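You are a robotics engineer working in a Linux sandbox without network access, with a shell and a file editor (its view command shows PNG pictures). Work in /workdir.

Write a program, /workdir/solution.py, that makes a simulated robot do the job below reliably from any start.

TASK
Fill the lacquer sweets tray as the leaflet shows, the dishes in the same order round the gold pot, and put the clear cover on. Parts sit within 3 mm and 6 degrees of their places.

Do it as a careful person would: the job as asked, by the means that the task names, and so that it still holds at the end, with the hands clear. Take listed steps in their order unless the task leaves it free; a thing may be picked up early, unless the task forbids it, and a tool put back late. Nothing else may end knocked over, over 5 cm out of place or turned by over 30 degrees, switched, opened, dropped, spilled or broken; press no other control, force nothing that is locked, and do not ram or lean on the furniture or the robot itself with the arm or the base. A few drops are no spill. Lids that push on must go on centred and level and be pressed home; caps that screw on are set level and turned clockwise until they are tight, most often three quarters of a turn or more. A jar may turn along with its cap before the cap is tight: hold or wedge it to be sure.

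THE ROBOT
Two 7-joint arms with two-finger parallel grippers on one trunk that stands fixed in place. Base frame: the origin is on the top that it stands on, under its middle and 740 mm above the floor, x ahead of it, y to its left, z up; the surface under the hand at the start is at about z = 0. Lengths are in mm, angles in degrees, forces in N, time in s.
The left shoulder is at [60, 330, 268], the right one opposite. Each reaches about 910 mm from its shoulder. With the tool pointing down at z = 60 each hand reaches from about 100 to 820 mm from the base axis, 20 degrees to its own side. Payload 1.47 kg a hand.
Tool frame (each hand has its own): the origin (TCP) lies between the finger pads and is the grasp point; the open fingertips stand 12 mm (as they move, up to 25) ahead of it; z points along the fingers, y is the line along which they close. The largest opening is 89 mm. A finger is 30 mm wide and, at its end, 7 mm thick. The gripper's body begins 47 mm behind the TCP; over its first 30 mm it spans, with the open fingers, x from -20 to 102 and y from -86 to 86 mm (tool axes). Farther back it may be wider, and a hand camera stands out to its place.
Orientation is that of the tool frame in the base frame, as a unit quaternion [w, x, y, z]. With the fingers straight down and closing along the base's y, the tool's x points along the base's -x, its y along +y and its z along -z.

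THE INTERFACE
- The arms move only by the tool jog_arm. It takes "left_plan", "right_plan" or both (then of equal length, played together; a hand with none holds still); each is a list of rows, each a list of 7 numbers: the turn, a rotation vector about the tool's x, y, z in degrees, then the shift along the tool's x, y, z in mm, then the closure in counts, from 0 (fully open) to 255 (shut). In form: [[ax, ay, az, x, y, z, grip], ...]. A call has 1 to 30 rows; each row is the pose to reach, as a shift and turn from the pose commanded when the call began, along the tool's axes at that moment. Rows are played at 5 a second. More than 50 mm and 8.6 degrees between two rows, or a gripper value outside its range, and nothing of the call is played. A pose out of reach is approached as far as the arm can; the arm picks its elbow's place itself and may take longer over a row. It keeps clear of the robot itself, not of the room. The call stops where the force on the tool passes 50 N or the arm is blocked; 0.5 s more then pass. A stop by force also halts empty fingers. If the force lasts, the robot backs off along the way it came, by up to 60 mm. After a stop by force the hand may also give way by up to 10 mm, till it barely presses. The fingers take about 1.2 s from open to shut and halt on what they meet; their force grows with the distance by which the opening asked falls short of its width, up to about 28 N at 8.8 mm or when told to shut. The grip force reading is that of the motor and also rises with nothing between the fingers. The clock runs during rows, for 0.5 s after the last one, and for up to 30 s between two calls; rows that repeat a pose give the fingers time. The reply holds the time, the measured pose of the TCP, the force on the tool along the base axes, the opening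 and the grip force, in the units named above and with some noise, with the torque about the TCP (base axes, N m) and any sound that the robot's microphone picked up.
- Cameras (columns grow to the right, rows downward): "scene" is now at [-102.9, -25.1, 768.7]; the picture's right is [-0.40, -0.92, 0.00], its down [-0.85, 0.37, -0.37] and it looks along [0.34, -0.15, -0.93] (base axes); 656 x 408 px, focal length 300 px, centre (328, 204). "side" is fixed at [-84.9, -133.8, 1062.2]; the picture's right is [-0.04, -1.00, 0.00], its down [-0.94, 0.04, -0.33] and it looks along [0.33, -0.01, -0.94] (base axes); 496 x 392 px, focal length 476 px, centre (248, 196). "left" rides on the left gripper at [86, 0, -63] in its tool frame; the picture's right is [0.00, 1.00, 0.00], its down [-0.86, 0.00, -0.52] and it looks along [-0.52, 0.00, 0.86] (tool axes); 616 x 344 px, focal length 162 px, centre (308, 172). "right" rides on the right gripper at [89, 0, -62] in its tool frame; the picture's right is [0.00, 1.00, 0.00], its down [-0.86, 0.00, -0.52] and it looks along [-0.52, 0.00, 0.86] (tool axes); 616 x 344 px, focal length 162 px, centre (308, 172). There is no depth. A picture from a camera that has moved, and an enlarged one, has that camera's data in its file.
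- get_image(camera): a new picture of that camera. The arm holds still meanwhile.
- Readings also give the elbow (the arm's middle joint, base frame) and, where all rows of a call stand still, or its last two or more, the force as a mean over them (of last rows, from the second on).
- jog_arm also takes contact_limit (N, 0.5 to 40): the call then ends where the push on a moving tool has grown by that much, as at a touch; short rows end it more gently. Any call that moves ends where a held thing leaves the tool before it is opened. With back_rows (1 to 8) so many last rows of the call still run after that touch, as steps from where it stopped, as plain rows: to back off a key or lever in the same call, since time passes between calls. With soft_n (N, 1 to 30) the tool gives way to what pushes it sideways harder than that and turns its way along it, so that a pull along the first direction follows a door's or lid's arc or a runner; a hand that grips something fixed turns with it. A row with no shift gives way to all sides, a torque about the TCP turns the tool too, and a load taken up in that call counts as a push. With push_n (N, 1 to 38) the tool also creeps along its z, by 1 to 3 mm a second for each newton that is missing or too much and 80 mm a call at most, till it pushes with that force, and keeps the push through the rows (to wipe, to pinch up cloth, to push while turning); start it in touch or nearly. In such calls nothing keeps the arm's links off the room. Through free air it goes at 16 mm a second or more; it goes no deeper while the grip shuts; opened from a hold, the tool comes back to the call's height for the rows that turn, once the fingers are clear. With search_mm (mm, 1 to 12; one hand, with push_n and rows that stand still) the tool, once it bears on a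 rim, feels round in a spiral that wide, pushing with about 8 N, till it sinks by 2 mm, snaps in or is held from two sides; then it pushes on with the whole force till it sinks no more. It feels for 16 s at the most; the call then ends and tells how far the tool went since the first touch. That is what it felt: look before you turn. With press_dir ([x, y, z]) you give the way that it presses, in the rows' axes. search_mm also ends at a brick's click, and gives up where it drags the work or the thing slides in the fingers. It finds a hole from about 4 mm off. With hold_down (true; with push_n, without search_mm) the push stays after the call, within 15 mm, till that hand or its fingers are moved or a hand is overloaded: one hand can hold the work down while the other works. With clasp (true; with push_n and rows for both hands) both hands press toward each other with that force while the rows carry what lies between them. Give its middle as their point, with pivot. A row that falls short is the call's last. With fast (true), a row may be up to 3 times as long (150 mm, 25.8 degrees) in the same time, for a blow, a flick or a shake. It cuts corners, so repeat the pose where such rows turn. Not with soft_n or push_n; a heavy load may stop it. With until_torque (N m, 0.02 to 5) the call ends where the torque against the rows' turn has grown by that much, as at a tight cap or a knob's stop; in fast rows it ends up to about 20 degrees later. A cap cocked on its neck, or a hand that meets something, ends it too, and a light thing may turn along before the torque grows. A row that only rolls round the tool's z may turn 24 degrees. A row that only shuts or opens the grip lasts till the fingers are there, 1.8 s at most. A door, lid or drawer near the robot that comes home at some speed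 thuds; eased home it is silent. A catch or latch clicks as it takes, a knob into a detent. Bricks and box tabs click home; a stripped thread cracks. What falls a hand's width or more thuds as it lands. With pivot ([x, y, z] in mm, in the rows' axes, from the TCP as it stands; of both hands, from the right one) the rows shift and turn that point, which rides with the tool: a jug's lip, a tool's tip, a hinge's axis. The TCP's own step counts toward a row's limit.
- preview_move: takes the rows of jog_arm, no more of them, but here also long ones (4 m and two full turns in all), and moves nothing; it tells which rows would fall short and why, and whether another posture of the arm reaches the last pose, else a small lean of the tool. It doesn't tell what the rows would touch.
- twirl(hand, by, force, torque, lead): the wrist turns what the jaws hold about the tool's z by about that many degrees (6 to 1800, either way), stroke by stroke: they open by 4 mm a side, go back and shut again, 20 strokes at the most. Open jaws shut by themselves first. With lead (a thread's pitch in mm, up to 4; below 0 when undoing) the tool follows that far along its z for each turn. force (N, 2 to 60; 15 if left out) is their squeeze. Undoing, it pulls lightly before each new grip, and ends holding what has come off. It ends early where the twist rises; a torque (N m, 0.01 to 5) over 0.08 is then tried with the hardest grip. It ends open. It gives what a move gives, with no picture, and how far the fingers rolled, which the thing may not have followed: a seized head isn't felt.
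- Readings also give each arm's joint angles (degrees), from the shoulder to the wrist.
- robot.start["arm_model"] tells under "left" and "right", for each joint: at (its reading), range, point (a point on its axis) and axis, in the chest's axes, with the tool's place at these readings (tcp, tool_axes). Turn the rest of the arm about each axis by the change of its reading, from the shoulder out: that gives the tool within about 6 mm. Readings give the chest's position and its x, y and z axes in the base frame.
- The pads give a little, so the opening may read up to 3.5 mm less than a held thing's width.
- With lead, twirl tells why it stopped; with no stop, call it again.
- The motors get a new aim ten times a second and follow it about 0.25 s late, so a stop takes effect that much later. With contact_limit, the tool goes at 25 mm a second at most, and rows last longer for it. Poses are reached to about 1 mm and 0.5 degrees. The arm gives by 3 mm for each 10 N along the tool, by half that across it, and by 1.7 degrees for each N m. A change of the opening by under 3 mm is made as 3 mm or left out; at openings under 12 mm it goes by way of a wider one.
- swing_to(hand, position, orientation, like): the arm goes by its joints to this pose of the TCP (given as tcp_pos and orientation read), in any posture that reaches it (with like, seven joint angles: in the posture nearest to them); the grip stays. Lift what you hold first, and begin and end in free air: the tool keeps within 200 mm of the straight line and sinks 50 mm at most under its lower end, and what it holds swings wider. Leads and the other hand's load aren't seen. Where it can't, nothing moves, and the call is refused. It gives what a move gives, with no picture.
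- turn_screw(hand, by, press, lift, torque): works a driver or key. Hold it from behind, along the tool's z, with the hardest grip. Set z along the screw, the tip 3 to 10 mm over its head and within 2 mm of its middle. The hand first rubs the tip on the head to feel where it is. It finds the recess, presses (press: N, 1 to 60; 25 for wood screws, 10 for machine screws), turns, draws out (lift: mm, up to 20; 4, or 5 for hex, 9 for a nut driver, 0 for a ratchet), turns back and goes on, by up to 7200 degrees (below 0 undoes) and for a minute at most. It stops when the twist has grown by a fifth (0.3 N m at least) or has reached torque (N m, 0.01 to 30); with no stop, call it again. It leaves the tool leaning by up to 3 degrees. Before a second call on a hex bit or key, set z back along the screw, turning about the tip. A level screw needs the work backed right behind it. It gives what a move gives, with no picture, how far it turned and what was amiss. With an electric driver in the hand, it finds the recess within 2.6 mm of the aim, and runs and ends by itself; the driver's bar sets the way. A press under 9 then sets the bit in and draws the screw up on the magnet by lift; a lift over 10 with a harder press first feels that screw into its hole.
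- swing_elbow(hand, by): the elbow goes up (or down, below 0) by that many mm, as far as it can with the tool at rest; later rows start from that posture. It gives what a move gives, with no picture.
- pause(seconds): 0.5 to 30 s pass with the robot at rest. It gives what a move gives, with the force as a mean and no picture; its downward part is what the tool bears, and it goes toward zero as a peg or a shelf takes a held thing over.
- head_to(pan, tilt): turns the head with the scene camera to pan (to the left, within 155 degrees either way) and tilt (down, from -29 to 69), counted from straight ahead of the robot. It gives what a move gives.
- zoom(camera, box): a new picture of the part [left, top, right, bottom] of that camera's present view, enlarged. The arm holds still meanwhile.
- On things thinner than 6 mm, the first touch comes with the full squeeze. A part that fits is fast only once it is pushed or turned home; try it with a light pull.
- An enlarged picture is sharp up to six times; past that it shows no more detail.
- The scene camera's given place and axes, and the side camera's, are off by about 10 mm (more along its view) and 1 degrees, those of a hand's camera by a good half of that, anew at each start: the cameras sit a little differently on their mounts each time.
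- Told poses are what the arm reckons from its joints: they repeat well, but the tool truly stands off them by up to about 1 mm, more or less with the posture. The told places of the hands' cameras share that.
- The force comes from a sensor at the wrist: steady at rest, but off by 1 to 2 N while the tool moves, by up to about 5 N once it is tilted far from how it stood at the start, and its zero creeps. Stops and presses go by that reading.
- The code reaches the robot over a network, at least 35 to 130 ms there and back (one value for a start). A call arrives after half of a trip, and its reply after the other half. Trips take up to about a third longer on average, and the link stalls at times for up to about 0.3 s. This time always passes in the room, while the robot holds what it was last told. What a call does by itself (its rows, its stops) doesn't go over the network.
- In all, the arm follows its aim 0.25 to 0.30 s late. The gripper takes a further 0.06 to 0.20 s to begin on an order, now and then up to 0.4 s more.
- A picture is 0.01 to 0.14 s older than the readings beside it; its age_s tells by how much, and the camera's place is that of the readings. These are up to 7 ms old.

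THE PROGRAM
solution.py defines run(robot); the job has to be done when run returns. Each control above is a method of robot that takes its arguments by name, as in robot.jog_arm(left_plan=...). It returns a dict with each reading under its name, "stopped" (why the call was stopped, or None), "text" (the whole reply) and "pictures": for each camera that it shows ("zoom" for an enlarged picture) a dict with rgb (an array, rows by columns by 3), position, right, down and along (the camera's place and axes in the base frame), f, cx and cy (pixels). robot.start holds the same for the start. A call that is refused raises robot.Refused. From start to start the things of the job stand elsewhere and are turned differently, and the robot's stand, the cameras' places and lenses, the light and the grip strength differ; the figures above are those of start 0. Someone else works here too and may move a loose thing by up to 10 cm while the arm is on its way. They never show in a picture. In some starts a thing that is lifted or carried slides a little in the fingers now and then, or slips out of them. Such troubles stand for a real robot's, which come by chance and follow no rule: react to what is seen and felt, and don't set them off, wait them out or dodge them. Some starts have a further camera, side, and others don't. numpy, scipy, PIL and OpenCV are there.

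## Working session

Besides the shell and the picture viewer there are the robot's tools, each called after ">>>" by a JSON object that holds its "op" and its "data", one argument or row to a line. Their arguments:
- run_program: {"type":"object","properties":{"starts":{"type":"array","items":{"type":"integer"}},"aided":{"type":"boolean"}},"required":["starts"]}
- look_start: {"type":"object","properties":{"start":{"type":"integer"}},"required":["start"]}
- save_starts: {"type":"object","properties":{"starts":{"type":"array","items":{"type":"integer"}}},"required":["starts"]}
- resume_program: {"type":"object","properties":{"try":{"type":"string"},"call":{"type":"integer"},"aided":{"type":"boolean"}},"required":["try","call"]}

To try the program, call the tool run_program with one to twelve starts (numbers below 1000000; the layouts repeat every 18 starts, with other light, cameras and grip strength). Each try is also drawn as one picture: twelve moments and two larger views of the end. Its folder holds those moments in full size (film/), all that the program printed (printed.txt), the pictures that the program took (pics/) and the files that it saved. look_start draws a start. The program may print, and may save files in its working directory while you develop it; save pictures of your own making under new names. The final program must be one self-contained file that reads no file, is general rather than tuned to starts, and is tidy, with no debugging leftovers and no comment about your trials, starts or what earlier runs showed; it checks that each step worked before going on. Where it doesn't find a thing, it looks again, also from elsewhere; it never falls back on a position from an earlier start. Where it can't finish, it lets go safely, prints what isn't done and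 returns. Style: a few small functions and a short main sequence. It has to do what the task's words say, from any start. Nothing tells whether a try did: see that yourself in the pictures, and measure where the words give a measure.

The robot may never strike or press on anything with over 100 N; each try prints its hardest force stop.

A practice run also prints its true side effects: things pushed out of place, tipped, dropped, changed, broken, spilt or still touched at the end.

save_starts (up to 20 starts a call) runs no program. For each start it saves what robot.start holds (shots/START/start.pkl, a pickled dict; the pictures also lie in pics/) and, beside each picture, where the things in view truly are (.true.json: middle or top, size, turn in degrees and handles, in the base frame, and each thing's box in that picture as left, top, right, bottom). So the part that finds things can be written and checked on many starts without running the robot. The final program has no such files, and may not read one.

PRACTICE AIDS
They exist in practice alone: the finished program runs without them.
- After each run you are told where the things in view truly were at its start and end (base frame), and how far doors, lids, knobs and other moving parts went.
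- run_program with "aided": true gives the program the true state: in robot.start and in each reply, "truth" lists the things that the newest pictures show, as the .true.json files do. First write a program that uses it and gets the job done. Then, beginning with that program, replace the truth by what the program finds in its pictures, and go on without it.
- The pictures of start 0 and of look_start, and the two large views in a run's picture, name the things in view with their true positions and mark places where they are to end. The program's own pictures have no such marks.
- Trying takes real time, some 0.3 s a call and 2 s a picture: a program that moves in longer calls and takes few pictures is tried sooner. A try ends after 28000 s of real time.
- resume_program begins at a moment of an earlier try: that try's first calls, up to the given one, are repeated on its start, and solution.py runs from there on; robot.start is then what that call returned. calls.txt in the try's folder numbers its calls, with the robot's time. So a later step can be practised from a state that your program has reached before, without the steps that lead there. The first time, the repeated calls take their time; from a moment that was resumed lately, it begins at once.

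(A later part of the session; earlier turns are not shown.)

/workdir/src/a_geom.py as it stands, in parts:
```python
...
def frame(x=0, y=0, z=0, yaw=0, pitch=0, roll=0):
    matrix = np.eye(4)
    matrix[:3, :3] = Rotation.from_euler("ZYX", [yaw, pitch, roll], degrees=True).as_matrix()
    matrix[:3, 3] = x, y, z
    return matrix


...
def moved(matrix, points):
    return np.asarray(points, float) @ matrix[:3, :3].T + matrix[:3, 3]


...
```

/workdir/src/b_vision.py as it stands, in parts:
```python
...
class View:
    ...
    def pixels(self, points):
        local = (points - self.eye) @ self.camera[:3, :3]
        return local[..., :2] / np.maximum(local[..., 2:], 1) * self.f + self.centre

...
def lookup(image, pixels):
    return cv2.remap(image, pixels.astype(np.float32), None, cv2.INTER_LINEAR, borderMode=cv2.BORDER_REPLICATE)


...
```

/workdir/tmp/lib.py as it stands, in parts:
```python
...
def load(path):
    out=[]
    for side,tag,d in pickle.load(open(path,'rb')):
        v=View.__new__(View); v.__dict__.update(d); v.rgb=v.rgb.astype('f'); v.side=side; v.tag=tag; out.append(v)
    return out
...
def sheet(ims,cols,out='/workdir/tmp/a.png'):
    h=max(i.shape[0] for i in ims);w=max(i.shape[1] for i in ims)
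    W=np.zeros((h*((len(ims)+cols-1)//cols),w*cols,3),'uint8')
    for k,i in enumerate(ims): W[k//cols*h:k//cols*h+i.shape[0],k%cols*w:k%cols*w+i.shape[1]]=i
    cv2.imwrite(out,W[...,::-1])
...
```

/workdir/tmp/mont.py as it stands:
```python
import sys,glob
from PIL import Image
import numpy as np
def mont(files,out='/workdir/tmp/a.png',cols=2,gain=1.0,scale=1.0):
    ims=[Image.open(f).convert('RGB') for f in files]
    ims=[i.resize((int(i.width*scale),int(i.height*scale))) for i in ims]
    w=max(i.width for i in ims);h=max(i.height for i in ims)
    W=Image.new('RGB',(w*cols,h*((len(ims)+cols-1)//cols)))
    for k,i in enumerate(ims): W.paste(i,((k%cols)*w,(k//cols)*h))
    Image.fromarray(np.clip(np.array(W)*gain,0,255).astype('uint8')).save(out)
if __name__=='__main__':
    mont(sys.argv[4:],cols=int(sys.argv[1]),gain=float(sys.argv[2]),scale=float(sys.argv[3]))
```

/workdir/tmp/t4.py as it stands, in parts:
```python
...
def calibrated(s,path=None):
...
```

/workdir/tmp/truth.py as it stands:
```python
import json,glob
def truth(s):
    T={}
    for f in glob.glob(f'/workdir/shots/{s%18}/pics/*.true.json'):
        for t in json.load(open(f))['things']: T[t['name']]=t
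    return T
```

View /workdir/tmp/a.png

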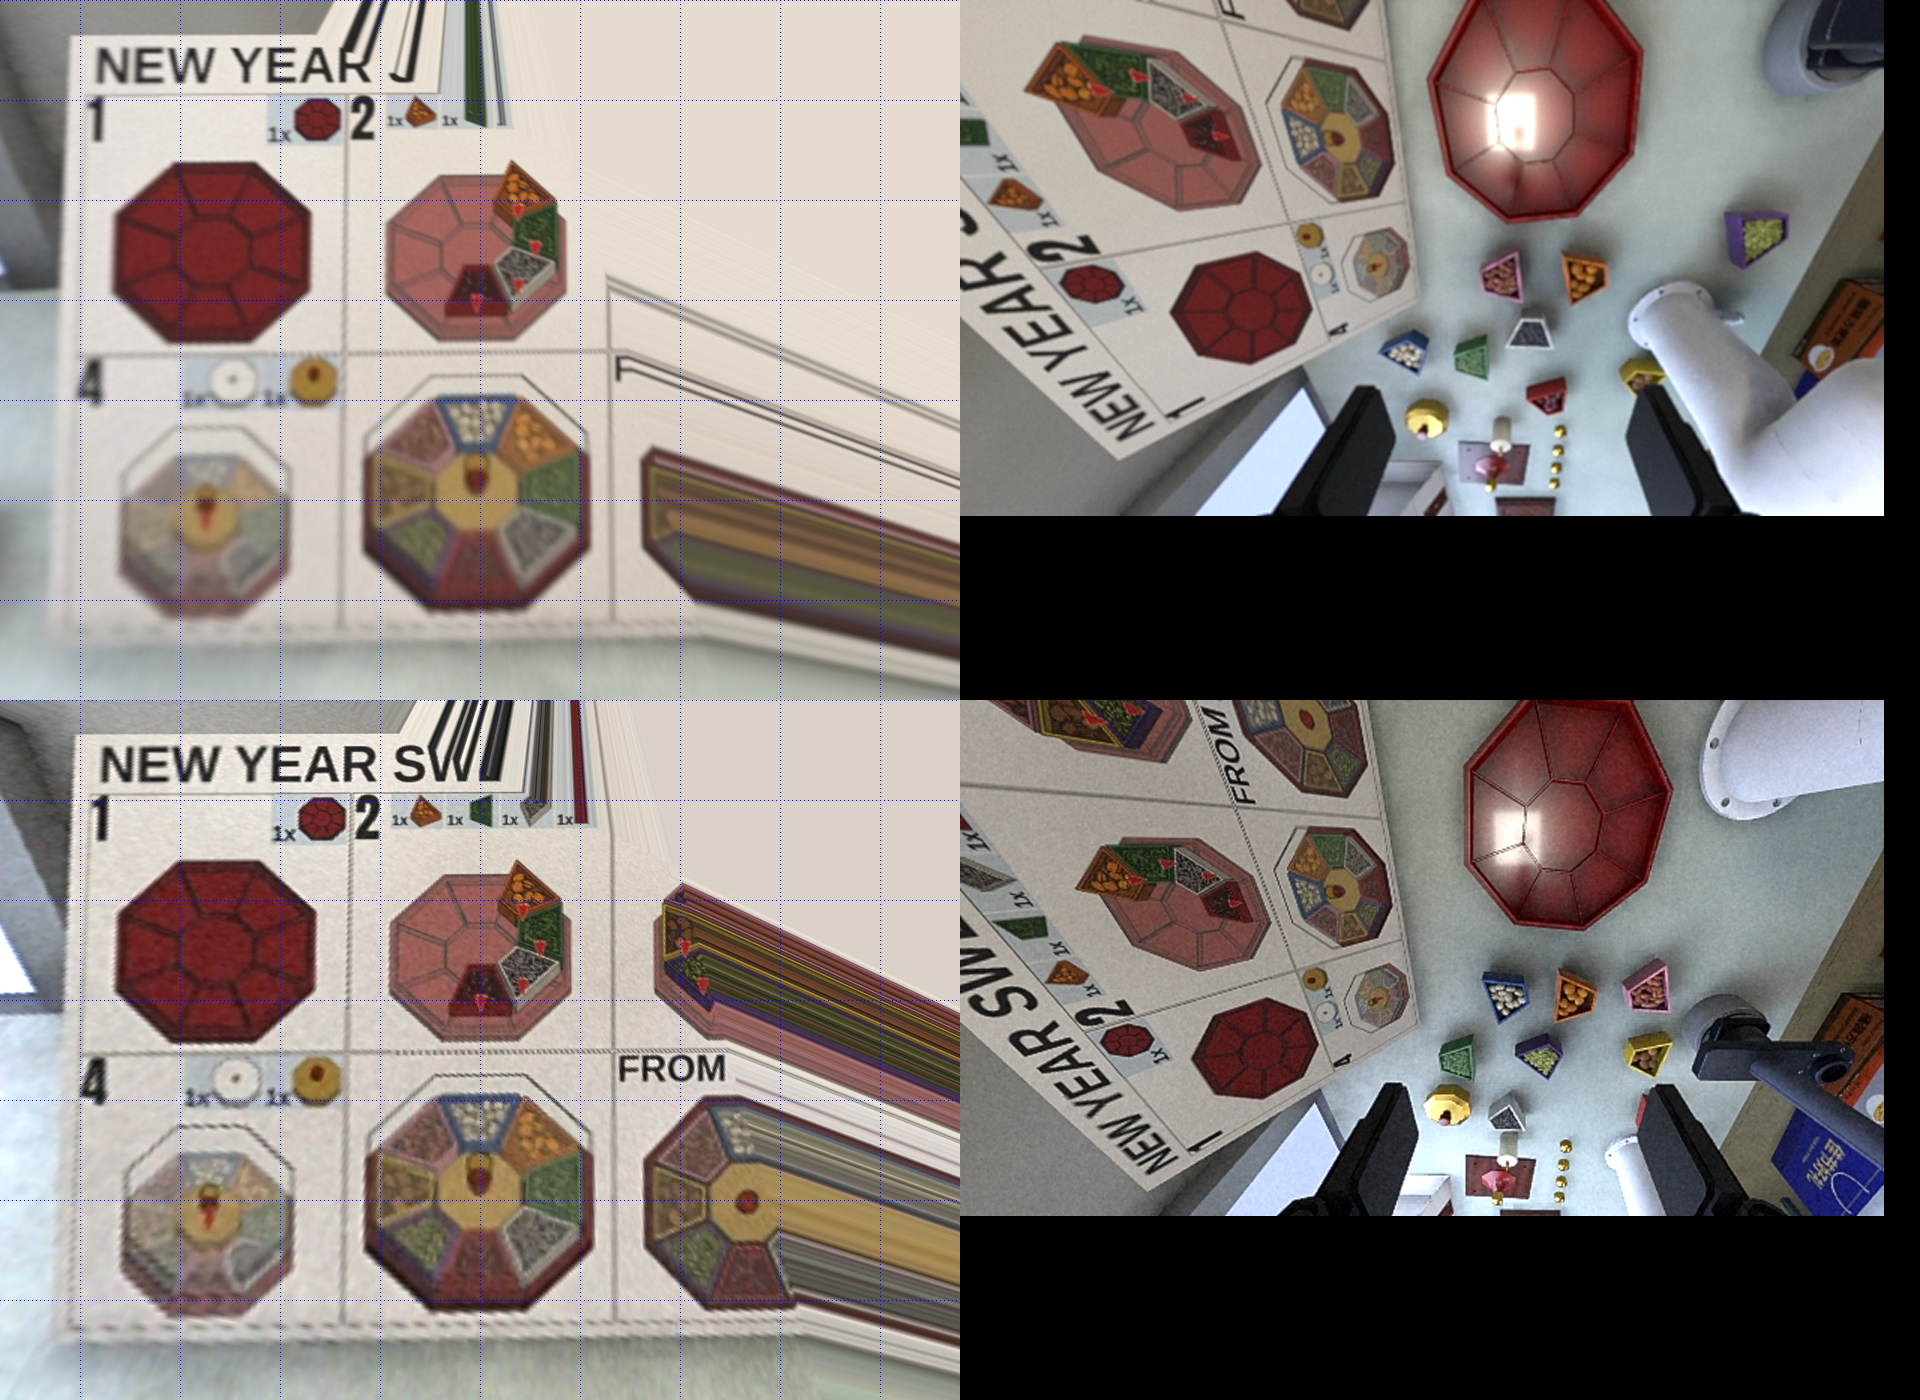

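```bash
cd /workdir/tmp && cat > t5.py <<'E'
from t4 import *
import io,contextlib
ims=[]
def sheet_pts(uw): return np.c_[uw[:,1]*.5,uw[:,0],uw[:,1]*.866+7]
for s in (17,6):
    with contextlib.redirect_stdout(io.StringIO()): L=calibrated(s)
    T=truth(s)['leaflet']; F=frame(*T['centre'][:2],0,T['yaw']+90)@frame(-96,0,0)
    u,w=np.meshgrid(np.arange(240,-240,-.5),np.arange(320,-30,-.5))
    P=moved(F,np.dstack([w*.5,u,w*.866+7]))
    for v in L:
        if v.tag in('leaflet','over'):
            im=lookup(v.rgb,v.pixels(P)); im=np.clip(im*230/np.percentile(im,97),0,255).astype('uint8'); im[40::100,::4]=(0,0,255); im[::4,80::100]=(0,0,255); ims.append(im)
sheet(ims,2)
E
python3 t5.py
```

```text
(no output)
```

View /workdir/tmp/a.png

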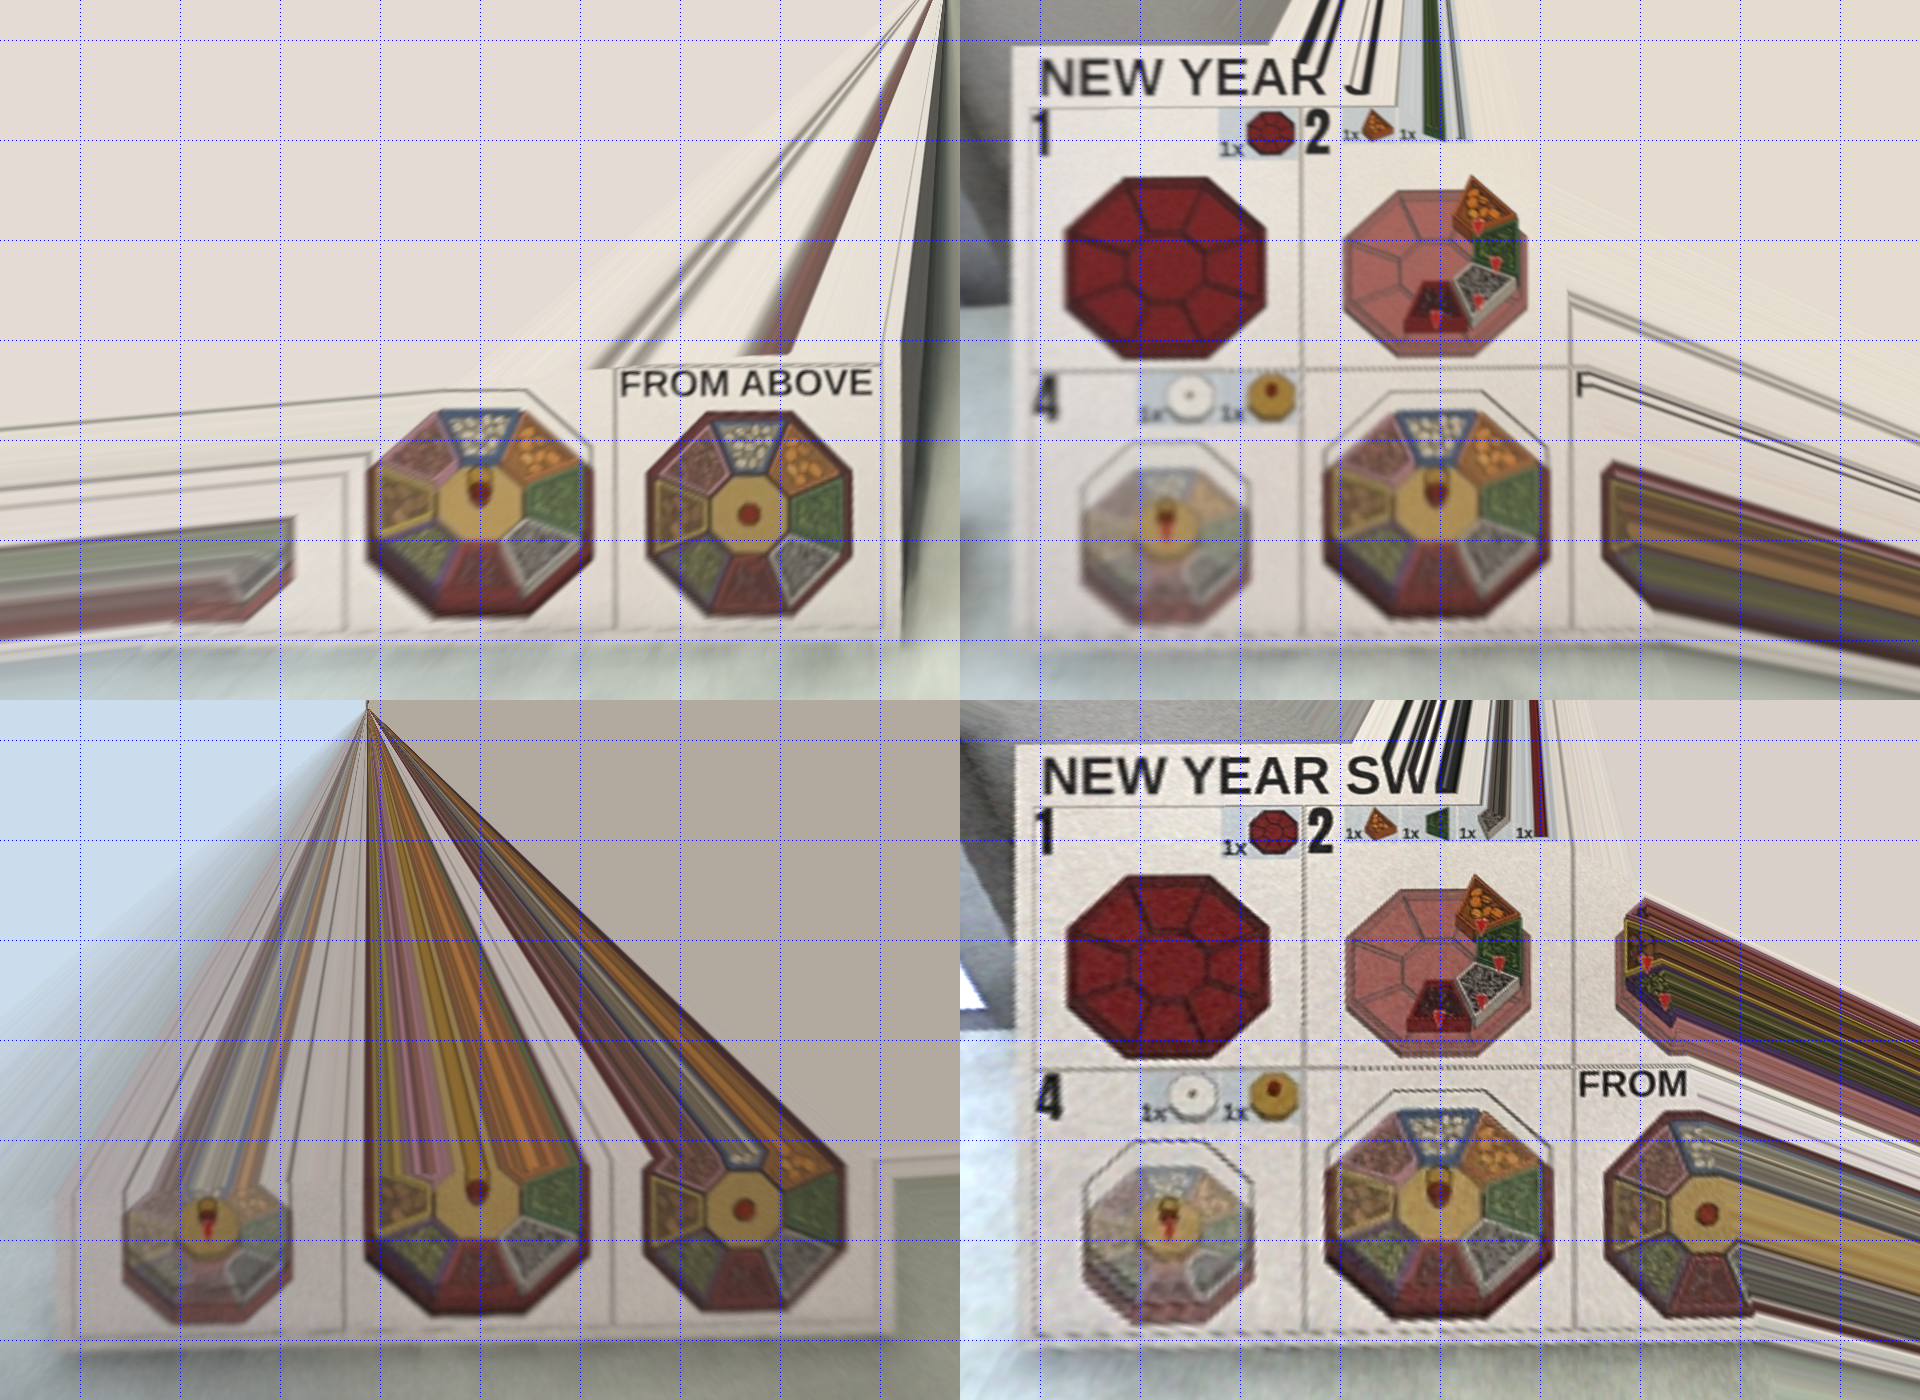

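```bash
cd /workdir/tmp && python3 -c "
from truth import truth
import pickle
for s in range(18):
    T=truth(s); st=pickle.load(open(f'../shots/{s}/start.pkl','rb'))
    print(s,T['lacquer sweets tray']['centre'][:2],T.get('gold candy pot',{}).get('centre'),T.get('clear cover',{}).get('centre'),[round(x) for x in st['left_tcp_pos']],[round(x) for x in st['right_tcp_pos']], 'side' in st['pictures'])
"; ls ../shots/1/pics; python3 mont.py 3 1.2 1 ../shots/{1,2,8,10,16,6}/pics/000_left.png
```

```text
0 [324.0, -183.0] [473.0, 232.0, 28.0] [253.0, -481.0, 37.0] [376, 108, 325] [431, -244, 338] True
1 [294.0, -275.0] [551.0, 50.0, 28.0] [359.0, -559.0, 37.0] [390, -29, 332] [447, -474, 310] True
2 [384.0, -268.0] [535.0, 193.0, 28.0] [312.0, -593.0, 37.0] [462, -18, 257] [393, -476, 347] True
3 [253.0, -127.0] [517.0, 212.0, 28.0] [273.0, -440.0, 37.0] [538, 328, 244] [431, -168, 278] True
4 [267.0, -108.0] [611.0, 361.0, 28.0] [437.0, -435.0, 37.0] [428, 176, 304] [363, -148, 319] True
5 [335.0, -108.0] [509.0, 415.0, 28.0] [332.0, -440.0, 37.0] [380, 95, 290] [356, -162, 343] True
6 [260.0, -258.0] [438.0, 176.0, 28.0] [173.0, -557.0, 37.0] [459, -54, 216] [335, -449, 245] True
7 [320.0, -174.0] [464.0, 287.0, 28.0] [285.0, -492.0, 37.0] [501, -13, 253] [423, -406, 253] True
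8 [322.0, -270.0] [517.0, 146.0, 28.0] [199.0, -541.0, 37.0] [389, -49, 291] [389, -509, 294] True
9 [327.0, -225.0] [623.0, 248.0, 28.0] [201.0, -528.0, 37.0] [503, 69, 267] [398, -394, 268] True
10 [357.0, -264.0] [636.0, 54.0, 28.0] [208.0, -567.0, 37.0] [501, -8, 324] [437, -469, 304] True
11 [296.0, -255.0] [482.0, 150.0, 28.0] [178.0, -581.0, 37.0] [389, -44, 332] [407, -480, 265] True
12 [356.0, -197.0] [516.0, 198.0, 28.0] [333.0, -468.0, 37.0] [462, 28, 282] [424, -324, 282] True
13 [259.0, -197.0] [526.0, 268.0, 28.0] [235.0, -514.0, 37.0] [386, 71, 325] [395, -242, 338] True
14 [314.0, -198.0] [538.0, 228.0, 28.0] [378.0, -458.0, 37.0] [377, 106, 345] [397, -238, 291] True
15 [326.0, -176.0] [584.0, 190.0, 28.0] [347.0, -525.0, 37.0] [373, 117, 328] [528, -374, 263] True
16 [346.0, -292.0] [465.0, 131.0, 28.0] [249.0, -595.0, 37.0] [463, -11, 308] [421, -483, 265] True
17 [277.0, 70.0] [473.0, 555.0, 28.0] [240.0, -189.0, 37.0] [428, 476, 279] [384, 77, 331] True
000_left.json
000_left.png
000_left.true.json
000_right.json
000_right.png
000_right.true.json
000_scene.json
000_scene.png
000_scene.true.json
000_side.json
000_side.png
000_side.true.json
```

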